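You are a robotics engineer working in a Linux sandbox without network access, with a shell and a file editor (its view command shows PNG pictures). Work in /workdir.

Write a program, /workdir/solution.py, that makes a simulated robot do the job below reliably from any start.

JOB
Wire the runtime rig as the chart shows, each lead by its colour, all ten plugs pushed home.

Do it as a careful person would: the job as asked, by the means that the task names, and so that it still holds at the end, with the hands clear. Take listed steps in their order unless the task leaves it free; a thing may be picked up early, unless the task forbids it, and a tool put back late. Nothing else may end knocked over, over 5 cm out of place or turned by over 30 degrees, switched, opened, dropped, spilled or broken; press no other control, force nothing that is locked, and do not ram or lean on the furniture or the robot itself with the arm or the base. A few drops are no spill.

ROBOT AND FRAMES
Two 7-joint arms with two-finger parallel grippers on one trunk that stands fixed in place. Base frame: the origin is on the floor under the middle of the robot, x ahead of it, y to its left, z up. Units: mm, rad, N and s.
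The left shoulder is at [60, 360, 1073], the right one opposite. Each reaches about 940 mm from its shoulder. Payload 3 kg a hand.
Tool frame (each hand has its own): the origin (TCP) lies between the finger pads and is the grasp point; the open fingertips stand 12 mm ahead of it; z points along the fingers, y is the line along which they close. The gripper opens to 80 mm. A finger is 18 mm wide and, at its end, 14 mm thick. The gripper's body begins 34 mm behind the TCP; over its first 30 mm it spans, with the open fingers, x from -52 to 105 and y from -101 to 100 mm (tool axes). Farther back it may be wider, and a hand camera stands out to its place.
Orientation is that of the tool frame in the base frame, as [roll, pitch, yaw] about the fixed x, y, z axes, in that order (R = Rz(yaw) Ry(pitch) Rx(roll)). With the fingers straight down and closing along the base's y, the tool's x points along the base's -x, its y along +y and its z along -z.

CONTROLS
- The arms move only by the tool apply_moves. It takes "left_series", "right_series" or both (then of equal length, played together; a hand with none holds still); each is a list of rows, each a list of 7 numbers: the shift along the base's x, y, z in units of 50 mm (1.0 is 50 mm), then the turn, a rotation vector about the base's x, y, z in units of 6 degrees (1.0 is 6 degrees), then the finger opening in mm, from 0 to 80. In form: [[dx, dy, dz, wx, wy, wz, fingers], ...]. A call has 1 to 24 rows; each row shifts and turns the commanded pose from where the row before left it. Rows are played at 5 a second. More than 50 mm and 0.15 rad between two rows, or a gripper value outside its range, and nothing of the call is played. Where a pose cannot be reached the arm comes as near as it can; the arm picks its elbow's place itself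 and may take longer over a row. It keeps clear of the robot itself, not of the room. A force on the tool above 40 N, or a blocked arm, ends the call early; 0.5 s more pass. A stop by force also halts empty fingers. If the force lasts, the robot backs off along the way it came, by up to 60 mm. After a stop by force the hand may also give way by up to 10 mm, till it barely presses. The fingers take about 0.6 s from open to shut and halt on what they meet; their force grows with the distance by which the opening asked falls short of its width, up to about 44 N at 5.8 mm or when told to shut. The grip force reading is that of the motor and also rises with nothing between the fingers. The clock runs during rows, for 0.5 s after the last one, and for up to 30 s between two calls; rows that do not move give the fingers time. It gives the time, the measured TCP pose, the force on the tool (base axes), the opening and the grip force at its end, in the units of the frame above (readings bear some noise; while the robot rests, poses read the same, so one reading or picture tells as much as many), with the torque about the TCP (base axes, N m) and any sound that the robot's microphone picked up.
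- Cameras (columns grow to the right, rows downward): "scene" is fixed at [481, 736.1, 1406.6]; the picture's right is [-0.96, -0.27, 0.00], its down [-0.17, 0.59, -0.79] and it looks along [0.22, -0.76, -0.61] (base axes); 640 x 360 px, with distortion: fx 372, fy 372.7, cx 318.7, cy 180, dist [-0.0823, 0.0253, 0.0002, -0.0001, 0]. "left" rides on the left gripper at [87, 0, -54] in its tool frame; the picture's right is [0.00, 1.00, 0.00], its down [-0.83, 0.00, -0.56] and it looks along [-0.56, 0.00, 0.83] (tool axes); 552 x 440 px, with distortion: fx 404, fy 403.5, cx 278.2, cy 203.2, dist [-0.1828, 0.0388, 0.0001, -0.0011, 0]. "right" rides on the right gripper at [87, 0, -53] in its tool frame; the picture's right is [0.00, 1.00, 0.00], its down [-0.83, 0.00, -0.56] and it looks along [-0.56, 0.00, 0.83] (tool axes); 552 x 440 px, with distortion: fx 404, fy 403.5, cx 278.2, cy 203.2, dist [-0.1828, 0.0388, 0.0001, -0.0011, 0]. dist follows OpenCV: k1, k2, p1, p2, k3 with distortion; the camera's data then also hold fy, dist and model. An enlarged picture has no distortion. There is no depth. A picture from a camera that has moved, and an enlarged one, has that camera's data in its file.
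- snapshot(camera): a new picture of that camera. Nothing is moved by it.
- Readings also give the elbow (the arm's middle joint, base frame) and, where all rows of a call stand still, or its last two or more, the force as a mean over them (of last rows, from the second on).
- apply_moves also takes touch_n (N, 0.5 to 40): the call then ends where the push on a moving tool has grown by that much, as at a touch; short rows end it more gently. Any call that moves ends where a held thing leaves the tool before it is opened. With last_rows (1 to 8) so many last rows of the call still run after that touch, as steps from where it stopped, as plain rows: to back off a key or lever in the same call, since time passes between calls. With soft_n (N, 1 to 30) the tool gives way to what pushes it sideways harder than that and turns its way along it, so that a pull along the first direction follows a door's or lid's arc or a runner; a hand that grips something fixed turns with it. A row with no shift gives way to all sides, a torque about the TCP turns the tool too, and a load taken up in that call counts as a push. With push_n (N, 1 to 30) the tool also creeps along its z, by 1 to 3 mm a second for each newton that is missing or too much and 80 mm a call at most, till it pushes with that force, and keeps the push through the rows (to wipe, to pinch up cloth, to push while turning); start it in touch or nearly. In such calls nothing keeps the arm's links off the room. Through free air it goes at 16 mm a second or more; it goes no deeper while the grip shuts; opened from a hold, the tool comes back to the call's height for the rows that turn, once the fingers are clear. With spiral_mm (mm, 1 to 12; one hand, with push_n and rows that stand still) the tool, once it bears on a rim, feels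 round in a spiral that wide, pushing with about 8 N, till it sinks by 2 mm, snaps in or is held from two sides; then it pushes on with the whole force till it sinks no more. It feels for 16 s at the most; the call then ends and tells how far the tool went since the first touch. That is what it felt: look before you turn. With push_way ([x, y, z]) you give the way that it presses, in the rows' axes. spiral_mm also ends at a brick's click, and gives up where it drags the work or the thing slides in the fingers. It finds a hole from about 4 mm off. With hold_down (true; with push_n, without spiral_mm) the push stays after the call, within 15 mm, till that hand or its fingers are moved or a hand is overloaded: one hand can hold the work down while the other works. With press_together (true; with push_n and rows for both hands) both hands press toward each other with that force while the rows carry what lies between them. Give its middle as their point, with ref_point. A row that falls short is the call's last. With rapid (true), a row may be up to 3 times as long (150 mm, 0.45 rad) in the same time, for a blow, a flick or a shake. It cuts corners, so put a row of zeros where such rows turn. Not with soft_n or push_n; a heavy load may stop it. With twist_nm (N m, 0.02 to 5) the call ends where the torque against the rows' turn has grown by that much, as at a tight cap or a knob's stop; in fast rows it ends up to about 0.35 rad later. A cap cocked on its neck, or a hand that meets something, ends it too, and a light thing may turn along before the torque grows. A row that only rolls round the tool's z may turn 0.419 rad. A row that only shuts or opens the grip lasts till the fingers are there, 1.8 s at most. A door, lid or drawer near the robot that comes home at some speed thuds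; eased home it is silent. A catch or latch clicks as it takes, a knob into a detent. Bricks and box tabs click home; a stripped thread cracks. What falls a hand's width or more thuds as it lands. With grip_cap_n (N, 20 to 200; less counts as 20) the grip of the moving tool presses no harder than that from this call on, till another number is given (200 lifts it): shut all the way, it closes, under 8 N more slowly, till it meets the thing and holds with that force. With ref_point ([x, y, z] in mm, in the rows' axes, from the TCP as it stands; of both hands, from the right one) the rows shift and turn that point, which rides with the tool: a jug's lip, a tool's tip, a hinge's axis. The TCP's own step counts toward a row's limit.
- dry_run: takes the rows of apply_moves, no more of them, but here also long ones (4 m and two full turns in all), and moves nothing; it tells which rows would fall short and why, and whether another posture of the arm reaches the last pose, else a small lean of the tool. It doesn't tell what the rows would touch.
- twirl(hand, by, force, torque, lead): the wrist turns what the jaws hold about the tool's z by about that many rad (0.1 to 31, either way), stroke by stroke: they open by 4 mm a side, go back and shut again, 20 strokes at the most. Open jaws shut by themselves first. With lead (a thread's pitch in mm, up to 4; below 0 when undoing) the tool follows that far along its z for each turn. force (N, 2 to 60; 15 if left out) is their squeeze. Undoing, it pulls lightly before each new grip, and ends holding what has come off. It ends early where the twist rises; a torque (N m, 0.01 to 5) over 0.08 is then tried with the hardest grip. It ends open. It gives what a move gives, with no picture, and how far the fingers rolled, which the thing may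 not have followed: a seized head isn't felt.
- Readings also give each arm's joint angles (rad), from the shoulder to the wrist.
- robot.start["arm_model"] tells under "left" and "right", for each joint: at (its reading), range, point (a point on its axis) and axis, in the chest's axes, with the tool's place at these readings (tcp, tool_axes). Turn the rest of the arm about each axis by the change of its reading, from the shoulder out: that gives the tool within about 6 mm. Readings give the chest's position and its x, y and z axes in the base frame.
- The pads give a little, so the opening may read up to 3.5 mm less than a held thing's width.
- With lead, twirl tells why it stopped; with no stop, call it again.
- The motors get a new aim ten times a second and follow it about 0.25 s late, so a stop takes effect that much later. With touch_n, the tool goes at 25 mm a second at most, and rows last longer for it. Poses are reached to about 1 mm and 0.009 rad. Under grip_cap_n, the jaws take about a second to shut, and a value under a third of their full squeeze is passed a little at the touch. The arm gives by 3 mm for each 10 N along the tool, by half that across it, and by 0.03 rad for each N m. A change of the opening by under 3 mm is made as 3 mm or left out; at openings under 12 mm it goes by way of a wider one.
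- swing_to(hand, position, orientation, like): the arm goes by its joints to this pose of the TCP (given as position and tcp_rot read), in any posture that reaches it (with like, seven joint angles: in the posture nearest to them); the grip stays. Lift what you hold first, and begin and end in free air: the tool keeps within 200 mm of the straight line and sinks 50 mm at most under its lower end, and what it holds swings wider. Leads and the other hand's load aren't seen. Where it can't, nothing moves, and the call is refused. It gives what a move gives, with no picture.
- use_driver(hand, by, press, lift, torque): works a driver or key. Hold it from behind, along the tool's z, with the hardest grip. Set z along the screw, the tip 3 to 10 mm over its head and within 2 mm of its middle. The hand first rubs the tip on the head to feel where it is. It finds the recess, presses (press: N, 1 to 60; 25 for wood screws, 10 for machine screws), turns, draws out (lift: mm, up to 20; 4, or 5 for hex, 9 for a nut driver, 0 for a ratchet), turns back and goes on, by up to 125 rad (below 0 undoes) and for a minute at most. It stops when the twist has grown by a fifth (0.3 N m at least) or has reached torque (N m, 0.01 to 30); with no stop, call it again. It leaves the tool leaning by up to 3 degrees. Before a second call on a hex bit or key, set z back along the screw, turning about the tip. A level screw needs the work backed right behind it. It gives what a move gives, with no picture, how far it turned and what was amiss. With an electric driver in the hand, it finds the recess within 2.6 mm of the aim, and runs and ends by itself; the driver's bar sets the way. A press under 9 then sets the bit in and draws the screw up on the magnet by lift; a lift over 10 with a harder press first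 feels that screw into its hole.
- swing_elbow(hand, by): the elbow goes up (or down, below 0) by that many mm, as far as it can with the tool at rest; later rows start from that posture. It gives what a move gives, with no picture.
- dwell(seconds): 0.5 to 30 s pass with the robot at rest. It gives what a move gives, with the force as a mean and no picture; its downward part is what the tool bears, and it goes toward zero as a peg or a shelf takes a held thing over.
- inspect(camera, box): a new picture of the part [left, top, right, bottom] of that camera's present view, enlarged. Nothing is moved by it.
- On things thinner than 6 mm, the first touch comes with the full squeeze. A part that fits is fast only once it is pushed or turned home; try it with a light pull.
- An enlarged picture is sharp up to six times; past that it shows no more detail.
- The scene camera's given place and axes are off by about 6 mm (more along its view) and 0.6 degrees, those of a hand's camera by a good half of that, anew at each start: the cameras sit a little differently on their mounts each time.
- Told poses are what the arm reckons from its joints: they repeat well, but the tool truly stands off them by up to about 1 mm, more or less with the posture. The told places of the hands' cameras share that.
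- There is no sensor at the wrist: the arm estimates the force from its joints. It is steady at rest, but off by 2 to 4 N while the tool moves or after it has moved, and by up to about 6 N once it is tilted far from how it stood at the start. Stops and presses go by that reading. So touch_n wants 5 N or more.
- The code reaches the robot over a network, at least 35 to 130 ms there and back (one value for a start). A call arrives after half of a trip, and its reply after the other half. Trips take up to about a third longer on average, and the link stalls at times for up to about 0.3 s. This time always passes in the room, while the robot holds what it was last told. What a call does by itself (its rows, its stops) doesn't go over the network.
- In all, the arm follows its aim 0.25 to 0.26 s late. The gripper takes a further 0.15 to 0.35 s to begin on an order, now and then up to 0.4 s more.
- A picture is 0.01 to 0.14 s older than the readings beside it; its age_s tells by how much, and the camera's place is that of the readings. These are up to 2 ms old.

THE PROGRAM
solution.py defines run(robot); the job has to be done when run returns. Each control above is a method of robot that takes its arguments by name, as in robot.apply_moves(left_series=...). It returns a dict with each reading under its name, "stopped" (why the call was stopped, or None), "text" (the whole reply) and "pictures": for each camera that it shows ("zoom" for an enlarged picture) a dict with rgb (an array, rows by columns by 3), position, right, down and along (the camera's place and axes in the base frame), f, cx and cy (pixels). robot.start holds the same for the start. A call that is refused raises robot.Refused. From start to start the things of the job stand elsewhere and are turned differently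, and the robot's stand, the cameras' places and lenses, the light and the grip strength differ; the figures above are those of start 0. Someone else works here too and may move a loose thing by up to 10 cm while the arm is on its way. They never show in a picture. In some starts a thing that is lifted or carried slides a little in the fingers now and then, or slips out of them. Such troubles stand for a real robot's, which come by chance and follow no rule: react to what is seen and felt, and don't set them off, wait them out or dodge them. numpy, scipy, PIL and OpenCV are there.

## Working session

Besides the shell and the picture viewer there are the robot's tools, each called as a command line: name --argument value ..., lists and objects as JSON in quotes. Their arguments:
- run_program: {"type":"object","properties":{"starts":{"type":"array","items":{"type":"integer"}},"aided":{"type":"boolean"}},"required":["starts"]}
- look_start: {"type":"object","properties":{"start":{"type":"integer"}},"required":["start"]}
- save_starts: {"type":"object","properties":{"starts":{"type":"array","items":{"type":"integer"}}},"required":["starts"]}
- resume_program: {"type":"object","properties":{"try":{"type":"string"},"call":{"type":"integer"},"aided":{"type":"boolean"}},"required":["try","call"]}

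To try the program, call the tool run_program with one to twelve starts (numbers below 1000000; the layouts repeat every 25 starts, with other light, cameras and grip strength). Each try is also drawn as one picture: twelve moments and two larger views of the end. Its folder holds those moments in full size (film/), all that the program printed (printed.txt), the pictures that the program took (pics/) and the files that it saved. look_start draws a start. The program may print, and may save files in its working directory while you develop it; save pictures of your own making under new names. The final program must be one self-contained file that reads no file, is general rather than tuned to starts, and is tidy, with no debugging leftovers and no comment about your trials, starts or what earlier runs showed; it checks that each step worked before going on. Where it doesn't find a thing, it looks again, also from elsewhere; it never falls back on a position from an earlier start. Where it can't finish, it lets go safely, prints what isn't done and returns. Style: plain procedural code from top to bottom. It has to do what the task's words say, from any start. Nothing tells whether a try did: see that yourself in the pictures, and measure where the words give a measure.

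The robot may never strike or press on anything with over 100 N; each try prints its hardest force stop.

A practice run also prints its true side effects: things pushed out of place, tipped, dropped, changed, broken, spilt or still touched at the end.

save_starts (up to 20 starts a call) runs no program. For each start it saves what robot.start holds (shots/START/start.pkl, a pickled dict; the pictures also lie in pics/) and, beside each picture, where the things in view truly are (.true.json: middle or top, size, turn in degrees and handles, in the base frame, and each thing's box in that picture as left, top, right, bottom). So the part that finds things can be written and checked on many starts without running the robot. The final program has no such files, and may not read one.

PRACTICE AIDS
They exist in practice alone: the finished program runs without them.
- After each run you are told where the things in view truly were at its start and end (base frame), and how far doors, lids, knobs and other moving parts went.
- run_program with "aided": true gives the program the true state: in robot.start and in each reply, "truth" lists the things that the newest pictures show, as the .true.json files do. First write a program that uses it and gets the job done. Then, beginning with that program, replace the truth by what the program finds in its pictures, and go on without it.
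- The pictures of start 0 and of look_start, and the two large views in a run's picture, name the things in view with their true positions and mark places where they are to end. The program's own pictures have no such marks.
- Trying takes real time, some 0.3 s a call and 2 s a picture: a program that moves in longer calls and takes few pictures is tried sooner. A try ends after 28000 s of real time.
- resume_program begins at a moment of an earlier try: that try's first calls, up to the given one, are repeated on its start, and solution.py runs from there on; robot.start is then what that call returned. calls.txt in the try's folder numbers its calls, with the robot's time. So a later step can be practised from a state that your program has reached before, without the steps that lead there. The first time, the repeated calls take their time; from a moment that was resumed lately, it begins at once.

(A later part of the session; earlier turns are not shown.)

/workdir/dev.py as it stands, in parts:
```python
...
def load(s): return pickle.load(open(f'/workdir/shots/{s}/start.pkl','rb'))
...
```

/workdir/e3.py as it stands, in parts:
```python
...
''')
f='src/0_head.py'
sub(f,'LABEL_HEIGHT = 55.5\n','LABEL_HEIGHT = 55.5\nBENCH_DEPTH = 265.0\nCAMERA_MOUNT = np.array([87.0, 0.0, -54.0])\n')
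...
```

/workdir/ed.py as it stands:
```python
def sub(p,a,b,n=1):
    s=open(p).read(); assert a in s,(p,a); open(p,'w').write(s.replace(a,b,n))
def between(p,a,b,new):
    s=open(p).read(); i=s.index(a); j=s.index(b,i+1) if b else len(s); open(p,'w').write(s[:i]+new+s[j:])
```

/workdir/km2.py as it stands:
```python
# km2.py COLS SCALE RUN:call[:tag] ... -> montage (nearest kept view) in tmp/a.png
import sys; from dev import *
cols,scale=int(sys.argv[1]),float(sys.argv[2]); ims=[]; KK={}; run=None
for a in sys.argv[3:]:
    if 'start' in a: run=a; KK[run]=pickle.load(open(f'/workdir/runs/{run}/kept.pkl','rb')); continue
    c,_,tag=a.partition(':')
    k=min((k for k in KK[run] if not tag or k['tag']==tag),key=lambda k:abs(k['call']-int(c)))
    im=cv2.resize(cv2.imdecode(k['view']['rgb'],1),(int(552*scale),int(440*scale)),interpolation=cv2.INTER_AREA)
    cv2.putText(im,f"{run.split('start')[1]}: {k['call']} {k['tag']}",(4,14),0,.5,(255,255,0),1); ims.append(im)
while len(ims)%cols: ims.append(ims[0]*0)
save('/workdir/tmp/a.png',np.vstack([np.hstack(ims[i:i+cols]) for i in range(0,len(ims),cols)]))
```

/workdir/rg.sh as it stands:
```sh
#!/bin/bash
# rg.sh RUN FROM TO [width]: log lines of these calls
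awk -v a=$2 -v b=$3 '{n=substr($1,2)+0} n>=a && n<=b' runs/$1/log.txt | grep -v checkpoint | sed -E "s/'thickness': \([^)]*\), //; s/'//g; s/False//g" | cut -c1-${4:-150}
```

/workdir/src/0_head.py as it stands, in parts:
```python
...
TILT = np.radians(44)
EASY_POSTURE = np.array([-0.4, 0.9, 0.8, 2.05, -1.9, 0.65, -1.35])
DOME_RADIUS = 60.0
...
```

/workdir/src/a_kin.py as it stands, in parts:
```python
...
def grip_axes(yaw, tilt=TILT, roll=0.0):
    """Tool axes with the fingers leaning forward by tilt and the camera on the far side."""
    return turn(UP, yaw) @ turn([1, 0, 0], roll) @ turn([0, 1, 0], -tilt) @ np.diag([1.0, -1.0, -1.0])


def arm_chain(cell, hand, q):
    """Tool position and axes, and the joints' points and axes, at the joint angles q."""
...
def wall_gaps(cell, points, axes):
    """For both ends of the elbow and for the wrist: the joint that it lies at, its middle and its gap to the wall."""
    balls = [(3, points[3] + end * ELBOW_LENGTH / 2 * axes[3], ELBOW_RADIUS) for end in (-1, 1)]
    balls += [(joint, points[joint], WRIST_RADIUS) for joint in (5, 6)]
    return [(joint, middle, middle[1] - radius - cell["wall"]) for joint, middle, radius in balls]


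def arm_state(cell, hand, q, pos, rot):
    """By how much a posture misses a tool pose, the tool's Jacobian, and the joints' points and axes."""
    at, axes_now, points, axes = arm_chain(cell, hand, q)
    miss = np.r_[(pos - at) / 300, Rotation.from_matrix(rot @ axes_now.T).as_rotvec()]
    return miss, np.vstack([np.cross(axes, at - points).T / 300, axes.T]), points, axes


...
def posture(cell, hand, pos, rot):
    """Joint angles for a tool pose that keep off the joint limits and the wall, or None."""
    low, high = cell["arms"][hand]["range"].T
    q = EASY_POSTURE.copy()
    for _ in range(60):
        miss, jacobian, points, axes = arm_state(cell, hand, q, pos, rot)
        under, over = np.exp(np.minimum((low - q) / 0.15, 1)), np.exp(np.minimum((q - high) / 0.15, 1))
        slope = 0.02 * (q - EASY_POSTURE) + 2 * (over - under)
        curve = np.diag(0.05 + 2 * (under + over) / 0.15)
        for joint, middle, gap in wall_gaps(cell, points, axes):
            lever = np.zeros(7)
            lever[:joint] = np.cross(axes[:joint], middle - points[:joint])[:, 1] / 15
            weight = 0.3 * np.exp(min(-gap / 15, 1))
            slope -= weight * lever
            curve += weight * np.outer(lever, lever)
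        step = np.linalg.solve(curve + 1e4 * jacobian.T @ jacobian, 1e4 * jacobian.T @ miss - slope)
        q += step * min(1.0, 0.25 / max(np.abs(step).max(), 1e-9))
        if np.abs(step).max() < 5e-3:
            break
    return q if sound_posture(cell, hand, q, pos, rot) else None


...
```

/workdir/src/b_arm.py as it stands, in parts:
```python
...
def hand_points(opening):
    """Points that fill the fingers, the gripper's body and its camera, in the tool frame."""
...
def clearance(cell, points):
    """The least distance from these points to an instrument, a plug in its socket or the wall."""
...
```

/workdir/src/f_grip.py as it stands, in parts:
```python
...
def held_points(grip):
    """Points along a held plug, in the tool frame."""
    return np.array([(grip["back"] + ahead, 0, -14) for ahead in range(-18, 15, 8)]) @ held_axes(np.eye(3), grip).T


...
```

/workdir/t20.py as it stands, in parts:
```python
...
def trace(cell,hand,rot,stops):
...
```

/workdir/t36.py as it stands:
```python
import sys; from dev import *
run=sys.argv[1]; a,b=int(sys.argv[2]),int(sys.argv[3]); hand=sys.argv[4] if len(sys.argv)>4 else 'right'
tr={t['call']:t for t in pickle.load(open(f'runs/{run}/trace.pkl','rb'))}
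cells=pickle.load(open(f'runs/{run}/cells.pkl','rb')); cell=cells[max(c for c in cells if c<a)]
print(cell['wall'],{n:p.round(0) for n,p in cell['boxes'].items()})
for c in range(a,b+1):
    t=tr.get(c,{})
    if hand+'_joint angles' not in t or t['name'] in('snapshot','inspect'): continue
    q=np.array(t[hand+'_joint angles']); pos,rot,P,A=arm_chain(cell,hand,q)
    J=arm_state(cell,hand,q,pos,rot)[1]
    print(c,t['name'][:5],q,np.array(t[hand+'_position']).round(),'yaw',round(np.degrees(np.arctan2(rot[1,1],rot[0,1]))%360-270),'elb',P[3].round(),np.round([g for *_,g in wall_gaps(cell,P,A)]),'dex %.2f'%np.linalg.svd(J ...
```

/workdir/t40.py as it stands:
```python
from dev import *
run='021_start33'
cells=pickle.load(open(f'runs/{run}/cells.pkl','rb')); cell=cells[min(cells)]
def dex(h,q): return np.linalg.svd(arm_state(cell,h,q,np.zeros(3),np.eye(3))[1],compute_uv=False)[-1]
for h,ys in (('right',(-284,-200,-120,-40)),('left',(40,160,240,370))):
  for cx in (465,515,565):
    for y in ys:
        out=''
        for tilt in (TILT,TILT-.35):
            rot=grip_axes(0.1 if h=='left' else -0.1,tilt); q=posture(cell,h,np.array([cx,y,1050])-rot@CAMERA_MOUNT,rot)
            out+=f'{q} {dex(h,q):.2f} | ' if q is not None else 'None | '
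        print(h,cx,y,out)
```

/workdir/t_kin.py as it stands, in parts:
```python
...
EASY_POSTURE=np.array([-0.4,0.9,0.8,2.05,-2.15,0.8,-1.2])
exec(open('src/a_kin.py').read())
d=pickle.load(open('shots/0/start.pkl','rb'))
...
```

```bash
cd /workdir; cp -r src tmp/src_021b; python3 - <<'E'
from ed import *
sub('src/0_head.py','EASY_POSTURE = np.array([-0.4, 0.9, 0.8, 2.05, -1.9, 0.65, -1.35])','''LOW_POSTURE = np.array([-0.4, 0.9, 0.8, 2.05, -1.9, 0.65, -1.35])
HIGH_POSTURE = np.array([-0.2, -0.1, 0.5, 2.55, -1.5, 0.4, -1.4])''')
sub('src/a_kin.py','''    q = EASY_POSTURE.copy()
''','''    easy, pull = (LOW_POSTURE, 0.02) if pos[2] < 920 else (HIGH_POSTURE, np.array([0.5, 0.02, 0.5, 0.02, 0.02, 0.02, 0.02]))
    q = easy.copy()
''')
sub('src/a_kin.py','''0.02 * (q - EASY_POSTURE) + 2 * (over - under)
        curve = np.diag(0.05 + 2''','''pull * (q - easy) + 2 * (over - under)
        curve = np.diag(pull + 0.03 + 2''')
E
sed -i 's/for cx in (465,515,565)/for cx in (465,515,600,715)/' t40.py; sed -i "s/out+=f'{q} {dex(h,q):.2f} | '/out+=f'{q} {dex(h,q):.2f} {min(999,wall_gaps(cell,*arm_chain(cell,h,q)[2:])[0][2]):.0f}| '/" t40.py; python3 t40.py
```

```text
right 465 -284 [-0.27 -0.33  0.4   2.76 -2.39  0.09 -0.51] 0.15 81| None | 
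right 465 -200 [-0.19 -0.31  0.55  2.77 -1.86  0.19 -0.85] 0.15 92| None | 
right 465 -120 [-0.06 -0.2   0.64  2.69 -1.56  0.35 -0.99] 0.21 100| [ 0.07 -0.35  0.62  2.8  -0.29  0.34 -2.1 ] 0.25 99| 
right 465 -40 [ 0.04 -0.04  0.74  2.53 -1.42  0.55 -1.02] 0.28 115| [ 0.07 -0.17  0.73  2.6  -0.5   0.45 -1.8 ] 0.23 114| 
right 515 -284 [-0.3  -0.17  0.4   2.63 -2.32  0.12 -0.63] 0.14 66| [-0.14 -0.39  0.41  2.92  0.02  0.19 -2.78] 0.25 83| 
right 515 -200 [-0.2  -0.15  0.51  2.63 -1.89  0.23 -0.89] 0.18 78| [-0.06 -0.32  0.49  2.82 -0.26  0.25 -2.36] 0.22 87| 
right 515 -120 [-0.09 -0.06  0.61  2.56 -1.63  0.39 -1.01] 0.23 91| [-0.03 -0.2   0.61  2.67 -0.45  0.34 -2.05] 0.21 97| 
right 515 -40 [ 0.    0.09  0.7   2.42 -1.5   0.57 -1.06] 0.30 108| [ 0.01 -0.03  0.7   2.48 -0.64  0.48 -1.79] 0.24 109| 
right 600 -284 [-0.3   0.06  0.36  2.41 -2.15  0.15 -0.89] 0.15 40| [-0.26 -0.12  0.42  2.66 -0.29  0.2  -2.6 ] 0.16 64| 
right 600 -200 [-0.21  0.08  0.46  2.4  -1.85  0.28 -1.05] 0.20 57| [-0.19 -0.06  0.5   2.56 -0.51  0.28 -2.26] 0.18 73| 
right 600 -120 [-0.12  0.16  0.56  2.33 -1.67  0.43 -1.12] 0.26 75| [-0.12  0.04  0.58  2.42 -0.66  0.4  -2.  ] 0.23 83| 
right 600 -40 [-0.03  0.28  0.65  2.21 -1.56  0.6  -1.17] 0.33 97| [-0.04  0.19  0.66  2.25 -0.78  0.55 -1.81] 0.31 98| 
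right 715 -284 [-0.13  0.33  0.15  2.08 -1.82  0.12 -1.27] 0.14 31| [-0.21  0.19  0.33  2.27 -0.48  0.31 -2.52] 0.23 38| 
right 715 -200 [-0.15  0.36  0.36  2.07 -1.68  0.29 -1.33] 0.21 44| [-0.18  0.25  0.44  2.18 -0.64  0.41 -2.25] 0.27 51| 
right 715 -120 [-0.12  0.44  0.51  1.99 -1.59  0.46 -1.36] 0.28 62| [-0.13  0.34  0.54  2.05 -0.77  0.53 -2.06] 0.34 67| 
right 715 -40 [-0.04  0.55  0.61  1.87 -1.54  0.62 -1.38] 0.35 88| [-0.05  0.47  0.63  1.89 -0.87  0.67 -1.92] 0.40 89| 
left 465 40 [ 0.04 -0.04  0.74  2.53 -1.42  0.55 -1.02] 0.28 721| [ 0.07 -0.17  0.73  2.6  -0.5   0.45 -1.81] 0.23 723| 
left 465 160 [-0.11 -0.27  0.59  2.74 -1.68  0.26 -0.94] 0.18 720| [ 0.07 -0.42  0.55  2.88 -0.19  0.31 -2.25] 0.26 734| 
left 465 240 [-0.25 -0.33  0.49  2.77 -2.09  0.13 -0.71] 0.15 717| None | 
left 465 370 [ 0.1  -0.31 -0.23  2.76 -2.71  0.09 -0.49] 0.16 782| None | 
left 515 40 [ 0.    0.08  0.7   2.42 -1.5   0.57 -1.06] 0.30 722| [ 0.01 -0.03  0.7   2.48 -0.64  0.48 -1.79] 0.24 722| 
left 515 160 [-0.14 -0.11  0.56  2.6  -1.75  0.31 -0.97] 0.20 728| [-0.04 -0.26  0.55  2.75 -0.36  0.29 -2.2 ] 0.21 725| 
left 515 240 [-0.25 -0.17  0.45  2.64 -2.08  0.17 -0.79] 0.16 732| [-0.08 -0.36  0.43  2.88 -0.16  0.22 -2.54] 0.23 727| 
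left 515 370 None | None | 
left 600 40 [-0.03  0.28  0.65  2.21 -1.56  0.6  -1.17] 0.33 727| [-0.04  0.19  0.66  2.25 -0.78  0.55 -1.81] 0.31 726| 
left 600 160 [-0.18  0.12  0.52  2.37 -1.75  0.35 -1.09] 0.23 743| [-0.15 -0.01  0.54  2.5  -0.59  0.34 -2.12] 0.20 733| 
left 600 240 [-0.27  0.06  0.43  2.41 -1.98  0.21 -0.99] 0.18 754| [-0.22 -0.1   0.45  2.61 -0.42  0.24 -2.41] 0.17 737| 
left 600 370 [-0.49  0.08  0.39  2.34 -2.61  0.04 -0.55] 0.10 781| [-0.31 -0.14  0.31  2.7  -0.01  0.16 -3.02] 0.15 747| 
left 715 40 [-0.05  0.55  0.61  1.87 -1.55  0.63 -1.38] 0.35 733| [-0.05  0.47  0.63  1.89 -0.87  0.67 -1.92] 0.40 733| 
left 715 160 [-0.19  0.4   0.5   2.04 -1.65  0.4  -1.35] 0.25 762| [-0.19  0.3   0.53  2.12 -0.73  0.47 -2.14] 0.30 754| 
left 715 240 [-0.29  0.35  0.42  2.09 -1.75  0.26 -1.33] 0.19 780| [-0.27  0.23  0.46  2.22 -0.61  0.37 -2.35] 0.25 765| 
left 715 370 [-0.44  0.35  0.31  2.06 -1.99  0.05 -1.26] 0.12 816| [-0.39  0.18  0.36  2.31 -0.32  0.26 -2.79] 0.21 784| 
```

```bash
cd /workdir; ./rg.sh 021_start33 470 497 210 | grep -v seek | head -20; cat > t41.py <<'E'
from dev import *
run='021_start33'
cells=pickle.load(open(f'runs/{run}/cells.pkl','rb')); cell=cells[min(cells)]
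def dex(h,q): return np.linalg.svd(arm_state(cell,h,q,np.zeros(3),np.eye(3))[1],compute_uv=False)[-1]
for h,p,yaw,tilt in [('left',(520,400,1010),.3,.5),('left',(560,400,1010),0,.5),('left',(600,400,1050),-.2,.6),('right',(520,-314,1010),-.3,.5),('right',(600,-340,1150),-.3,.6),('right',(650,-340,1200),0,.7),('right',(680,-360,1200),0,.9),('right',(700,-380,1250),0,1.)]:
    q=posture(cell,h,np.array(p),grip_axes(yaw,tilt)); print(h,p,q, q is not None and (round(dex(h,q),2),np.round([g for *_,g in wall_gaps(cell,*arm_chain(cell,h,q)[2:])]),arm_chain(cell,h,q)[2][[3,5]].round().tolist()))
E
python3 t41.py
```

```text
[473] plan green (sphere, LUX) 0.0 [[501.0, -192.8, 77.0, 88.1]] {tilt: 0.66, back: 23.0, skew: -0.17, opening: 26.84, cost: 5.54, roll: 0.0, hand: left}
[475] travel refused left [ 499.2 -200.6 811.2] it found no way there; nothing moved
[475] replan None
[475] MISS
[479] plan green (sphere, LUX) 0.0 [[500.5, -192.5, 76.8, 84.2]] {tilt: 0.66, back: 23.0, skew: -0.17, opening: 26.84, cost: 10.5, roll: 0.0, hand: left}
[481] travel refused left [ 498.7 -200.3 811.2] it found no way there; nothing moved
[481] replan None
[481] MISS
[485] plan green (sphere, LUX) 0.0 [[500.9, -192.4, 76.9, 80.1]] {tilt: 0.66, back: 23.0, skew: -0.17, opening: 26.84, cost: 15.5, roll: 0.0, hand: left}
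[487] travel refused left [ 499.1 -200.2 811.2] it found no way there; nothing moved
[487] replan None
[487] MISS
[491] plan green (sphere, LUX) 0.0 [[501.0, -192.5, 76.9, 75.9]] {tilt: 0.66, back: 23.0, skew: -0.17, opening: 26.84, cost: 20.49, roll: 0.0, hand: left}
[491] SHIFT green [[501.0, -192.5, 76.9, 75.9]] {tilt: 0.0, back: 4.0, skew: 3.14, opening: 23.5, cost: 5.94, hand: right, aim: [592.0, -90.0, 753.0]}
[492] travel: no route right [ 503.5 -181.8 808.2]
[492] replan None
[492] MISS
[496] plan green (sphere, LUX) 0.0 [[500.7, -192.5, 76.8, 72.5]] {tilt: 0.66, back: 23.0, skew: -0.17, opening: 26.84, cost: 20.49, roll: 0.0, hand: left}
[496] SHIFT green [[500.7, -192.5, 76.8, 72.5]] {tilt: 0.0, back: 36.0, skew: 3.14, opening: 23.5, cost: 6.74, hand: right, aim: [560.0, -90.0, 753.0]}
[497] travel: no route right [ 503.2 -181.8 808.2]
left (520, 400, 1010) [-0.34 -0.32  0.26  2.77 -0.15  0.19 -2.77] (np.float64(0.22), array([733., 853., 808., 815.]), [[44.0, 332.0, 1398.0], [347.0, 380.0, 1152.0]])
left (560, 400, 1010) [-0.14 -0.19  0.09  2.65  0.23  0.18 -3.41] (np.float64(0.18), array([757., 877., 806., 829.]), [[82.0, 356.0, 1399.0], [386.0, 377.0, 1151.0]])
left (600, 400, 1050) None False
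right (520, -314, 1010) [-0.26 -0.33  0.37  2.74 -0.32  0.26 -2.43] (np.float64(0.23), array([ 77., 196., 106., 129.]), [[39.0, -324.0, 1397.0], [352.0, -322.0, 1160.0]])
right (600, -340, 1150) [-0.31 -0.33  0.35  2.4  -0.19  0.49 -2.64] (np.float64(0.34), array([ 77., 196., 102., 106.]), [[41.0, -324.0, 1397.0], [415.0, -327.0, 1277.0]])
right (650, -340, 1200) [-0.29 -0.24  0.32  2.26  0.11  0.41 -3.18] (np.float64(0.29), array([ 65., 185.,  93.,  89.]), [[69.0, -336.0, 1398.0], [449.0, -336.0, 1302.0]])
right (680, -360, 1200) [-0.26 -0.15  0.27  2.28  0.17  0.1  -3.27] (np.float64(0.14), array([ 54., 174.,  80.,  69.]), [[96.0, -347.0, 1397.0], [464.0, -349.0, 1260.0]])
right (700, -380, 1250) [-0.21 -0.13  0.2   2.18  0.26  0.09 -3.38] (np.float64(0.13), array([ 49., 169.,  70.,  49.]), [[102.0, -352.0, 1397.0], [480.0, -359.0, 1290.0]])
```

View /workdir/runs/022_start33/film.png

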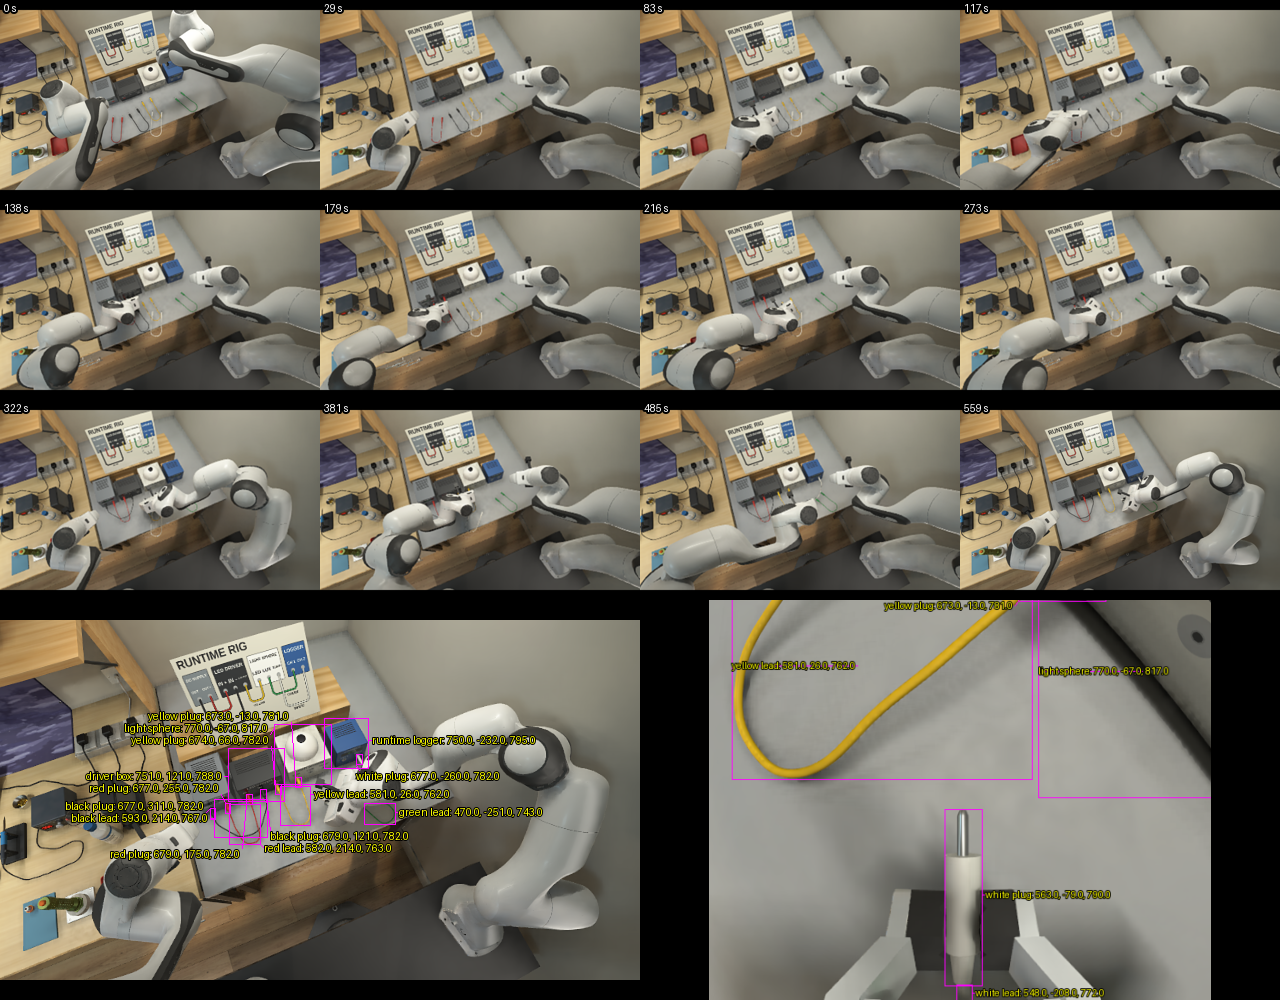

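```bash
cd /workdir; ./rg.sh 021_start29 510 527 220; python3 t36.py 021_start29 512 527; cat > t42.py <<'E'
from dev import *
run='021_start29'
tr={t['call']:t for t in pickle.load(open(f'runs/{run}/trace.pkl','rb'))}
cells=pickle.load(open(f'runs/{run}/cells.pkl','rb')); cell=cells[max(c for c in cells if c<523)]
q0=np.array(tr[521]['right_joint angles']); pos0,rot0=arm_chain(cell,'right',q0)[:2]; tilt=np.arccos(-rot0[2,2]); print(tilt)
rot=grip_axes(cell['boxes']['sphere'][2],tilt)
for z in (815,830,860):
  qa=q0 if z==815 else posture(cell,'right',np.r_[pos0[:2],z],rot0); q1=posture(cell,'right',np.array([702,-143,z]),rot); print(z,qa,q1)
  if qa is None: continue
  shape=np.vstack([hand_points(10),held_points(dict(back=23,tilt=tilt,skew=0))])
  for s in np.linspace(0,1,8):
    pos,r,*ch=arm_chain(cell,'right',qa+s*(q1-qa)); P=pos+shape@r.T
    print('  ',pos.round(),round(clearance(cell,P)),round(P[:,2].min()-746),round(min(g for *_,g in wall_gaps(cell,*ch))))
E
python3 t42.py
```

```text
[512] seek green -283 [[738.7, -249.8, 7.4, 86.1]] true [[740, -250, 746, 7, 0], [778, -303, 782, -1, 0]]
[512] plan green (sphere, LUX) 0.0 [[738.7, -249.8, 7.4, 86.1]] {tilt: 0.77, back: 26.0, skew: 0.0, opening: 23.5, cost: 1.25, roll: 0.0, hand: right}
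[515] close [[738.5, -249.5, 7.3, 90.2]] true [[740, -250, 746, 7, 0], [778, -303, 782, -1, 0]]
[515] replan {tilt: 0.77, back: 23.0, skew: 0.0, opening: 23.5, cost: 1.27, roll: 0.0, hand: right}
[518] down [0. 0.1 0.1] [0.4, -1.5, 2.3] 
[520] shut 10.0 [0.6, -1.7, 2.2] 0.2
[523] foreign 0.0 []
[523] travel: no route right [ 702.2 -143.1 815. ]
[527] MISS
-617.4343248593982 {'supply': array([789., 183.,   0.]), 'driver': array([793.,  22.,  -0.]), 'sphere': array([ 777., -152.,   -0.]), 'logger': array([ 792., -332.,   -0.])}
513 apply [-1.59  0.34  1.7   2.52 -1.07  0.45 -2.06] [ 560. -277.  965.] yaw -6 elb [ 140. -457. 1374.] [ 51. 164. 190. 259.] dex 0.24 [ 1. -1.  1.] 
514 swing [-0.43  0.83  0.54  1.8  -2.36  0.24 -1.16] [ 728. -251.  811.] yaw 7 elb [ 333. -438. 1235.] [ 71. 182. 186. 272.] dex 0.22 [ 0. -2.  0.] 
516 apply [-0.42  0.84  0.54  1.78 -2.35  0.23 -1.17] [ 731. -251.  806.] yaw 7 elb [ 336. -437. 1230.] [ 72. 182. 186. 273.] dex 0.22 [ 0. -0.  1.] 
517 apply [-0.43  0.93  0.55  1.74 -2.44  0.27 -1.13] [ 731. -250.  773.] yaw 7 elb [ 347. -443. 1205.] [ 67. 175. 187. 272.] dex 0.24 [ 2. -2.  2.] 
518 apply [-0.43  0.97  0.56  1.72 -2.47  0.29 -1.11] [ 731. -250.  756.] yaw 7 elb [ 351. -445. 1194.] [ 66. 173. 189. 274.] dex 0.25 [ 0. -2.  2.] 
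519 apply [-0.43  0.97  0.55  1.72 -2.47  0.29 -1.11] [ 731. -250.  756.] yaw 7 elb [ 351. -445. 1194.] [ 65. 173. 188. 273.] dex 0.25 [ 1. -2.  2.] 
520 apply [-0.43  0.97  0.55  1.72 -2.47  0.29 -1.11] [ 731. -250.  756.] yaw 7 elb [ 351. -445. 1194.] [ 65. 173. 188. 273.] dex 0.25 [ 1. -2.  2.] 
521 apply [-0.41  0.82  0.52  1.78 -2.33  0.21 -1.17] [ 730. -250.  815.] yaw 7 elb [ 333. -433. 1237.] [ 75. 187. 186. 273.] dex 0.21 [ 1. -1.  0.] 
524 apply [-0.42  0.92  0.54  1.74 -2.44  0.27 -1.12] [ 731. -251.  774.] yaw 7 elb [ 346. -441. 1207.] [ 69. 178. 187. 272.] dex 0.24 [ 1. -1.  0.] 
525 apply [-0.42  0.96  0.54  1.72 -2.47  0.28 -1.1 ] [ 731. -251.  758.] yaw 7 elb [ 351. -443. 1195.] [ 67. 176. 188. 272.] dex 0.24 [ 0. -2.  1.] 
526 apply [-0.42  0.96  0.54  1.72 -2.47  0.28 -1.1 ] [ 731. -251.  758.] yaw 7 elb [ 351. -443. 1196.] [ 67. 176. 188. 273.] dex 0.24 [ 0. -2.  1.] 
527 apply [-0.46  0.8   0.57  1.85 -2.41  0.26 -1.11] [ 713. -253.  811.] yaw 7 elb [ 327. -442. 1242.] [ 67. 177. 186. 271.] dex 0.23 [ 2. -2.  0.] 
0.7623349498485923
815 [-0.41  0.82  0.52  1.78 -2.33  0.21 -1.17] [-0.31  0.82  0.69  1.9  -2.04  0.65 -1.13]
   [ 730. -250.  814.] 11 53 75
   [ 730. -233.  815.] 0 54 81
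   [ 729. -216.  816.] 3 55 88
   [ 726. -200.  816.] 7 55 94
   [ 722. -184.  816.] 13 55 100
   [ 717. -170.  816.] 16 55 107
   [ 710. -156.  816.] 26 55 113
   [ 702. -143.  815.] 38 54 120
830 [-0.44  0.79  0.55  1.81 -2.27  0.22 -1.23] [-0.33  0.79  0.71  1.91 -2.01  0.65 -1.16]
   [ 730. -250.  830.] 11 69 71
   [ 730. -233.  831.] 0 70 77
   [ 729. -216.  831.] 3 70 84
   [ 726. -200.  831.] 8 70 90
   [ 722. -185.  831.] 13 70 97
   [ 716. -170.  831.] 20 70 104
   [ 710. -156.  831.] 29 70 111
   [ 702. -143.  830.] 38 69 118
860 [-0.45  0.72  0.55  1.84 -2.17  0.19 -1.31] [-0.36  0.74  0.76  1.94 -1.95  0.64 -1.22]
   [ 730. -250.  860.] 16 99 74
   [ 730. -233.  860.] 11 99 80
   [ 728. -217.  860.] 12 99 85
   [ 726. -201.  860.] 14 99 91
   [ 722. -185.  860.] 18 99 97
   [ 716. -171.  860.] 23 99 102
   [ 710. -156.  860.] 31 99 108
   [ 702. -143.  860.] 40 99 114
```

```bash
cd /workdir; ./rg.sh 021_start27 327 402 200 | grep -v "push\|foreign" | head -42; echo; ./rg.sh 021_start33 540 582 220
```

```text
[327] left [-0.1, -1.4, 0.1]
[327] PLUGGED white (sphere, TEMP) 507.2
[331] seek white -167 [[699.3, -190.8, -26.1, 82.8]] true [[775, -121, 782, -1, 0], [700, -192, 746, -27, 0]]
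[331] plan white (logger, CH 2) 0.0 [[699.3, -190.8, -26.1, 82.8]] {tilt: 0.77, back: 26.0, skew: 0.0, opening: 17.5, cost: 7.35, roll: 0.0, hand: right}
[334] close [[699.0, -191.2, -25.9, 82.1]] true [[775, -121, 782, -1, 0], [700, -192, 746, -27, 0]]
[334] replan {tilt: 0.77, back: 26.0, skew: 0.0, opening: 17.5, cost: 6.81, roll: 0.0, hand: right}
[337] down [0.3 0.5 9.6] [-1.7, -0.2, 2.7] True
[339] MISS
[343] seek white -191 [[702.1, -190.9, -27.8, 77.4]] true [[775, -121, 782, -1, 0], [702, -192, 746, -28, 0]]
[343] plan white (logger, CH 2) 0.0 [[702.1, -190.9, -27.8, 77.4]] {tilt: 0.77, back: 26.0, skew: 0.0, opening: 17.5, cost: 11.93, roll: 0.0, hand: right}
[346] close [[700.7, -191.2, -28.1, 82.4]] true [[775, -121, 782, -1, 0], [702, -192, 746, -28, 0]]
[346] replan {tilt: 0.77, back: 26.0, skew: 0.0, opening: 17.5, cost: 11.32, roll: 0.0, hand: right}
[349] down [-0.1 0.8 9.7] [-1.7, -0.9, 1.6] True
[351] MISS
[355] seek white -191 [[702.3, -191.1, -27.9, 74.8]] true [[775, -121, 782, -1, 0], [702, -192, 746, -28, 0]]
[355] plan white (logger, CH 2) 0.0 [[702.3, -191.1, -27.9, 74.8]] {tilt: 0.77, back: 20.0, skew: 0.0, opening: 17.5, cost: 13.31, roll: 0.0, hand: right}
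[358] close [[700.9, -191.1, -28.1, 77.7]] true [[775, -121, 782, -1, 0], [702, -192, 746, -28, 0]]
[358] replan {tilt: 0.77, back: 26.0, skew: 0.0, opening: 17.5, cost: 15.31, roll: 0.0, hand: right}
[361] down [0.1 1.3 9.3] [-1.4, -1.6, 4.2] True
[363] MISS
[367] seek white -191 [[703.3, -193.2, -29.8, 71.0]] true [[775, -121, 782, -1, 0], [704, -195, 746, -30, 0]]
[367] plan white (logger, CH 2) 0.0 [[703.3, -193.2, -29.8, 71.0]] {tilt: 0.77, back: 20.0, skew: 0.0, opening: 17.5, cost: 8.52, roll: 0.0, hand: right}
[370] close [[702.4, -193.7, -30.0, 78.3]] true [[775, -121, 782, -1, 0], [704, -195, 746, -30, 0]]
[370] replan {tilt: 0.77, back: 20.0, skew: 0.0, opening: 17.5, cost: 18.35, roll: 0.0, hand: right}
[373] down [-0.  1.4 9.9] [-1.8, -1.5, 2.0] True
[375] MISS
[379] seek white -193 [[704.5, -194.6, -30.5, 71.0]] true [[775, -121, 782, -1, 0], [704, -196, 746, -31, 0]]
[379] plan white (logger, CH 2) 0.0 [[704.5, -194.6, -30.5, 71.0]] {tilt: 0.77, back: 20.0, skew: 0.0, opening: 17.5, cost: 14.33, roll: 0.0, hand: right}
[382] close [[703.0, -194.6, -30.5, 77.8]] true [[775, -121, 782, -1, 0], [704, -196, 746, -31, 0]]
[382] replan {tilt: 0.77, back: 20.0, skew: 0.0, opening: 17.5, cost: 13.99, roll: 0.0, hand: right}
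[385] down [ 0.4 1.1 10.1] [-1.9, -1.4, 1.7] True
[387] MISS
[391] seek white -195 [[705.0, -195.0, -30.8, 76.2]] true [[775, -121, 782, -1, 0], [705, -196, 746, -31, 0]]
[391] plan white (logger, CH 2) 0.0 [[705.0, -195.0, -30.8, 76.2]] {tilt: 0.77, back: 20.0, skew: 0.0, opening: 17.5, cost: 19.07, roll: 0.0, hand: right}
[391] DRAG white [[705.0, -195.0, -30.8, 76.2]] {tilt: 0.0, back: 62.0, skew: 0.0, opening: 23.5, cost: 4.46, pull: [-60.0, 5.0], hand: right}
[396] down [-0.1 -0.2 0.4] [-1.0, 0.1, 0.3] 
[398] shut 2.4 [-0.9, 0.0, 0.3] 0.5
[399] dragged [-59.5  4.8  5.7] 
[402] MISS

[543] seek green -135 [[480.2, -224.8, 93.1, 81.2]] true [[479, -224, 746, 93, 0], [677, -204, 782, 0, 0]]
[543] plan green (sphere, LUX) 0.0 [[480.2, -224.8, 93.1, 81.2]] {tilt: 0.56, back: 23.0, skew: -0.56, opening: 36.72, cost: 19.85, roll: 0.0, hand: left}
[543] SHIFT green [[480.2, -224.8, 93.1, 81.2]] {tilt: 0.0, back: 4.0, skew: 3.14, opening: 23.5, cost: 6.84, hand: right, aim: [592.0, -98.0, 753.0]}
[546] close [[479.0, -222.2, 92.9, 80.1]] true [[479, -224, 746, 93, 0], [677, -204, 782, 0, 0]]
[546] replan {tilt: 0.0, back: 15.0, skew: 3.14, opening: 23.5, cost: 6.05, hand: right, aim: [581.0, -98.0, 753.0]}
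[549] down [0.1 0. 0.1] [1.1, 0.3, -0.4] 
[551] shut 9.7 [1.0, 0.3, -0.4] 0.1
[554] foreign 0.0 [np.int32(19)]
[556] DRAW 20
[559] MISS
[561] travel: no route right [ 457.7 -219.1 965.3]
[561] seek green -225 [] true [[480, -247, 746, 98, 0], [677, -204, 782, 0, 0]]
[565] seek green -135 [[482.4, -247.2, 97.5, 77.4]] true [[480, -247, 746, 98, 0], [677, -204, 782, 0, 0]]
[565] plan green (sphere, LUX) 0.0 [[482.4, -247.2, 97.5, 77.4]] None
[565] SHIFT green [[482.4, -247.2, 97.5, 77.4]] {tilt: 0.0, back: 15.0, skew: 3.14, opening: 23.5, cost: 6.38, hand: right, aim: [581.0, -99.0, 753.0]}
[568] close [[480.7, -245.1, 97.9, 77.6]] true [[480, -247, 746, 98, 0], [677, -204, 782, 0, 0]]
[568] replan {tilt: 0.0, back: 15.0, skew: 3.14, opening: 23.5, cost: 6.4, hand: right, aim: [581.0, -99.0, 753.0]}
[571] down [-0. -0.1 0.2] [1.0, 1.2, 0.4] 
[573] shut 9.7 [1.1, 1.3, 0.4] 0.4
[576] foreign 0.0 [np.int32(19)]
[578] DRAW 20
[581] MISS
```

```bash
cd /workdir; python3 km2.py 3 0.8 021_start27 333:close 345:close 393:seek 021_start43 390:seek 394:close 400:lifted
```

```text
(no output)
```

View /workdir/tmp/a.png

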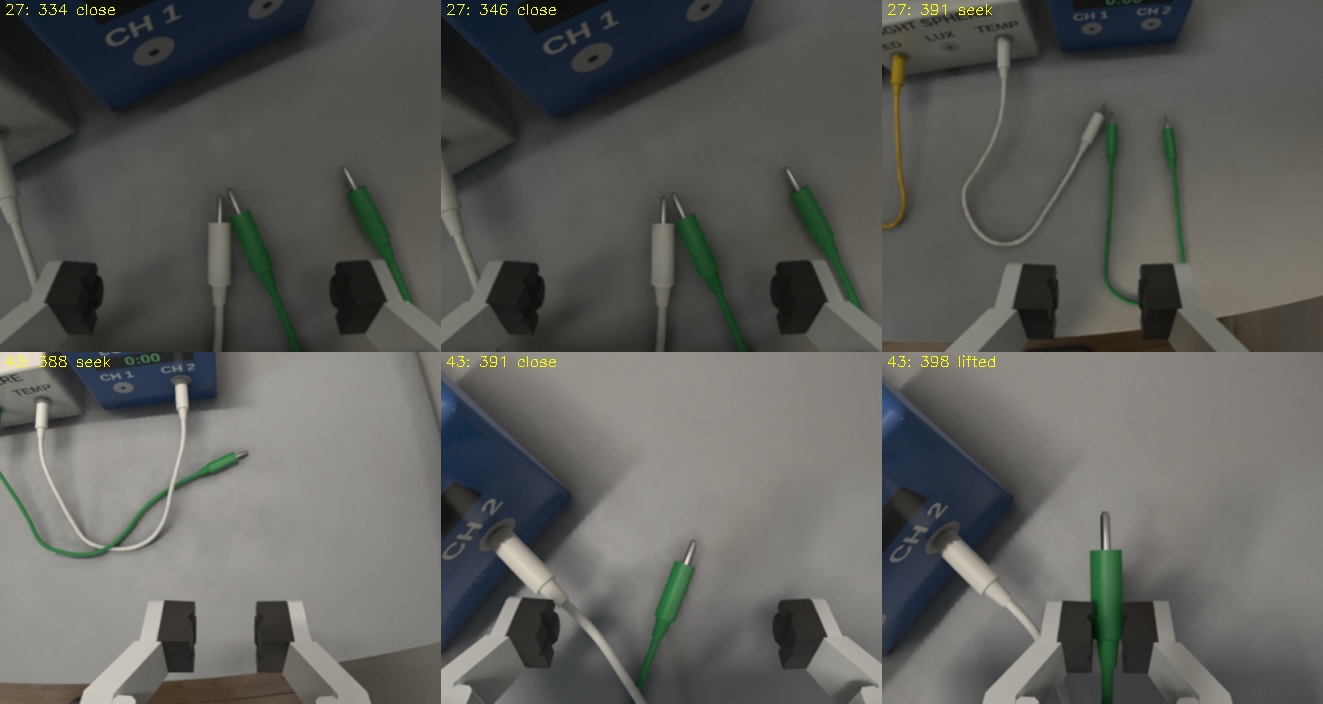

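```bash
cd /workdir; ./rg.sh 021_start43 362 470 200 | grep -v "push" | head -60; python3 km2.py 4 0.6 021_start43 368:seek 379:swept 381:dragged 401:socket 408:seek 417:swept 425:seek 435:lifted 438:socket 447:seek 455:dragged 462:seek
```

```text
[365] left [-1.1, -1.1, -0.8]
[365] PLUGGED green (sphere, LUX) 538.4
[369] seek green -418 [[735.6, -448.7, -60.1, 86.8]] true [[777, -217, 782, 0, 0], [736, -450, 746, -61, 0]]
[369] plan green (logger, CH 1) 0.0 [[735.6, -448.7, -60.1, 86.8]] None
[369] DRAG green [[735.6, -448.7, -60.1, 86.8]] {tilt: 0.77, back: 15.0, skew: 0.0, rise: 6.0, opening: 0.0, pull: [-65.0, -0.0], cost: 10.06, hand: right}
[371] SWEEP [((11.867642580557648), -36), ((12.143316288220541), -40), ((13.346788510563671), -44)]
[378] down [0.4 0. 0.1] [-1.0, -2.9, 0.7] 
[380] shut 0.0 [-1.0, -2.8, 0.6] 0.2
[381] dragged [-49.9 -1.8  3.4] True
[384] MISS
[388] seek green -442 [[717.2, -441.1, -68.7, 88.3]] true [[777, -217, 782, 0, 0], [717, -444, 746, -70, 0]]
[388] plan green (logger, CH 1) 0.0 [[717.2, -441.1, -68.7, 88.3]] {tilt: 0.77, back: 26.0, skew: 0.35, opening: 24.76, cost: 6.51, roll: 0.0, hand: right}
[391] close [[716.9, -440.9, -69.4, 91.2]] true [[777, -217, 782, 0, 0], [717, -444, 746, -70, 0]]
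[391] replan {tilt: 0.77, back: 26.0, skew: 0.35, opening: 24.76, cost: 6.97, roll: 0.0, hand: right}
[394] down [-0.4 0.1 0.4] [1.5, -4.4, -0.5] 
[396] shut 9.7 [2.6, -3.6, -1.6] 0.2
[399] foreign 12.75 [np.int32(3)]
[401] DRAW 20
[404] MISS
[408] seek green -441 [[706.8, -420.4, -57.4, 83.4]] true [[777, -217, 782, 0, 0], [707, -422, 746, -58, 0]]
[408] plan green (logger, CH 1) 0.0 [[706.8, -420.4, -57.4, 83.4]] {tilt: 0.56, back: 20.0, skew: 0.17, opening: 20.84, cost: 4.54, roll: 0.0, hand: right}
[411] close [[706.2, -418.6, -57.8, 90.8]] true [[777, -217, 782, 0, 0], [707, -422, 746, -58, 0]]
[411] replan {tilt: 0.77, back: 23.0, skew: 0.0, opening: 23.5, cost: 42.16, roll: 0.0, hand: right}
[413] SWEEP [((8.570090764955355), -28), ((9.510023837711449), -24), ((9.845387992050085), -32)]
[419] not near [-0.6 0.1 13.4] [-0.3, -2.7, -4.1] None
[421] MISS
[425] seek green -420 [[707.0, -417.2, -60.7, 79.5]] true [[777, -217, 782, 0, 0], [708, -420, 746, -61, 0]]
[425] plan green (logger, CH 1) 0.0 [[707.0, -417.2, -60.7, 79.5]] {tilt: 0.56, back: 20.0, skew: 0.17, opening: 20.84, cost: 10.3, roll: 0.0, hand: right}
[428] close [[706.6, -415.8, -60.9, 91.4]] true [[777, -217, 782, 0, 0], [708, -420, 746, -61, 0]]
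[428] replan {tilt: 0.56, back: 20.0, skew: 0.35, opening: 24.76, cost: 12.99, roll: 0.0, hand: right}
[433] down [ 1.4 -0.1 2.8] [2.4, -3.9, 5.5] 
[435] shut 9.5 [3.0, -3.7, 5.5] 3.1
[438] foreign 14.0 [np.int32(3), np.int32(4)]
[440] DRAW 20
[443] MISS
[447] seek green -417 [[695.5, -402.1, -57.7, 75.1]] true [[777, -217, 782, 0, 0], [696, -405, 746, -57, -1]]
[447] plan green (logger, CH 1) 0.0 [[695.5, -402.1, -57.7, 75.1]] {tilt: 0.66, back: 20.0, skew: 0.0, opening: 17.5, cost: 42.86, roll: 0.0, hand: right}
[447] DRAG green [[695.5, -402.1, -57.7, 75.1]] {tilt: 0.58, back: 15.0, skew: 0.0, rise: 0.0, opening: 0.0, pull: [-62.0, 19.0], cost: 13.59, hand: right}
[452] down [0.3 0.3 2.6] [-2.1, -4.3, 5.6] 
[454] shut 0.0 [-1.8, -4.2, 4.8] 2.6
[455] dragged [-50.5 14.2  3.3] True
[458] MISS
[462] seek green -402 [[667.1, -414.6, -84.6, 88.6]] true [[777, -217, 782, 0, 0], [667, -417, 746, -85, 0]]
[462] plan green (logger, CH 1) 0.0 [[667.1, -414.6, -84.6, 88.6]] {tilt: 0.77, back: 20.0, skew: 0.0, opening: 17.5, cost: 0.78, roll: 0.0, hand: right}
[465] close [[668.0, -413.6, -85.1, 92.5]] true [[777, -217, 782, 0, 0], [667, -417, 746, -85, 0]]
[465] replan {tilt: 0.77, back: 20.0, skew: 0.0, opening: 23.5, cost: 1.41, roll: 0.0, hand: right}
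[468] down [-0.3 -0.5 0.3] [1.6, -4.0, -2.7] 
[470] shut 10.1 [1.5, -3.8, -2.5] -0.3
```

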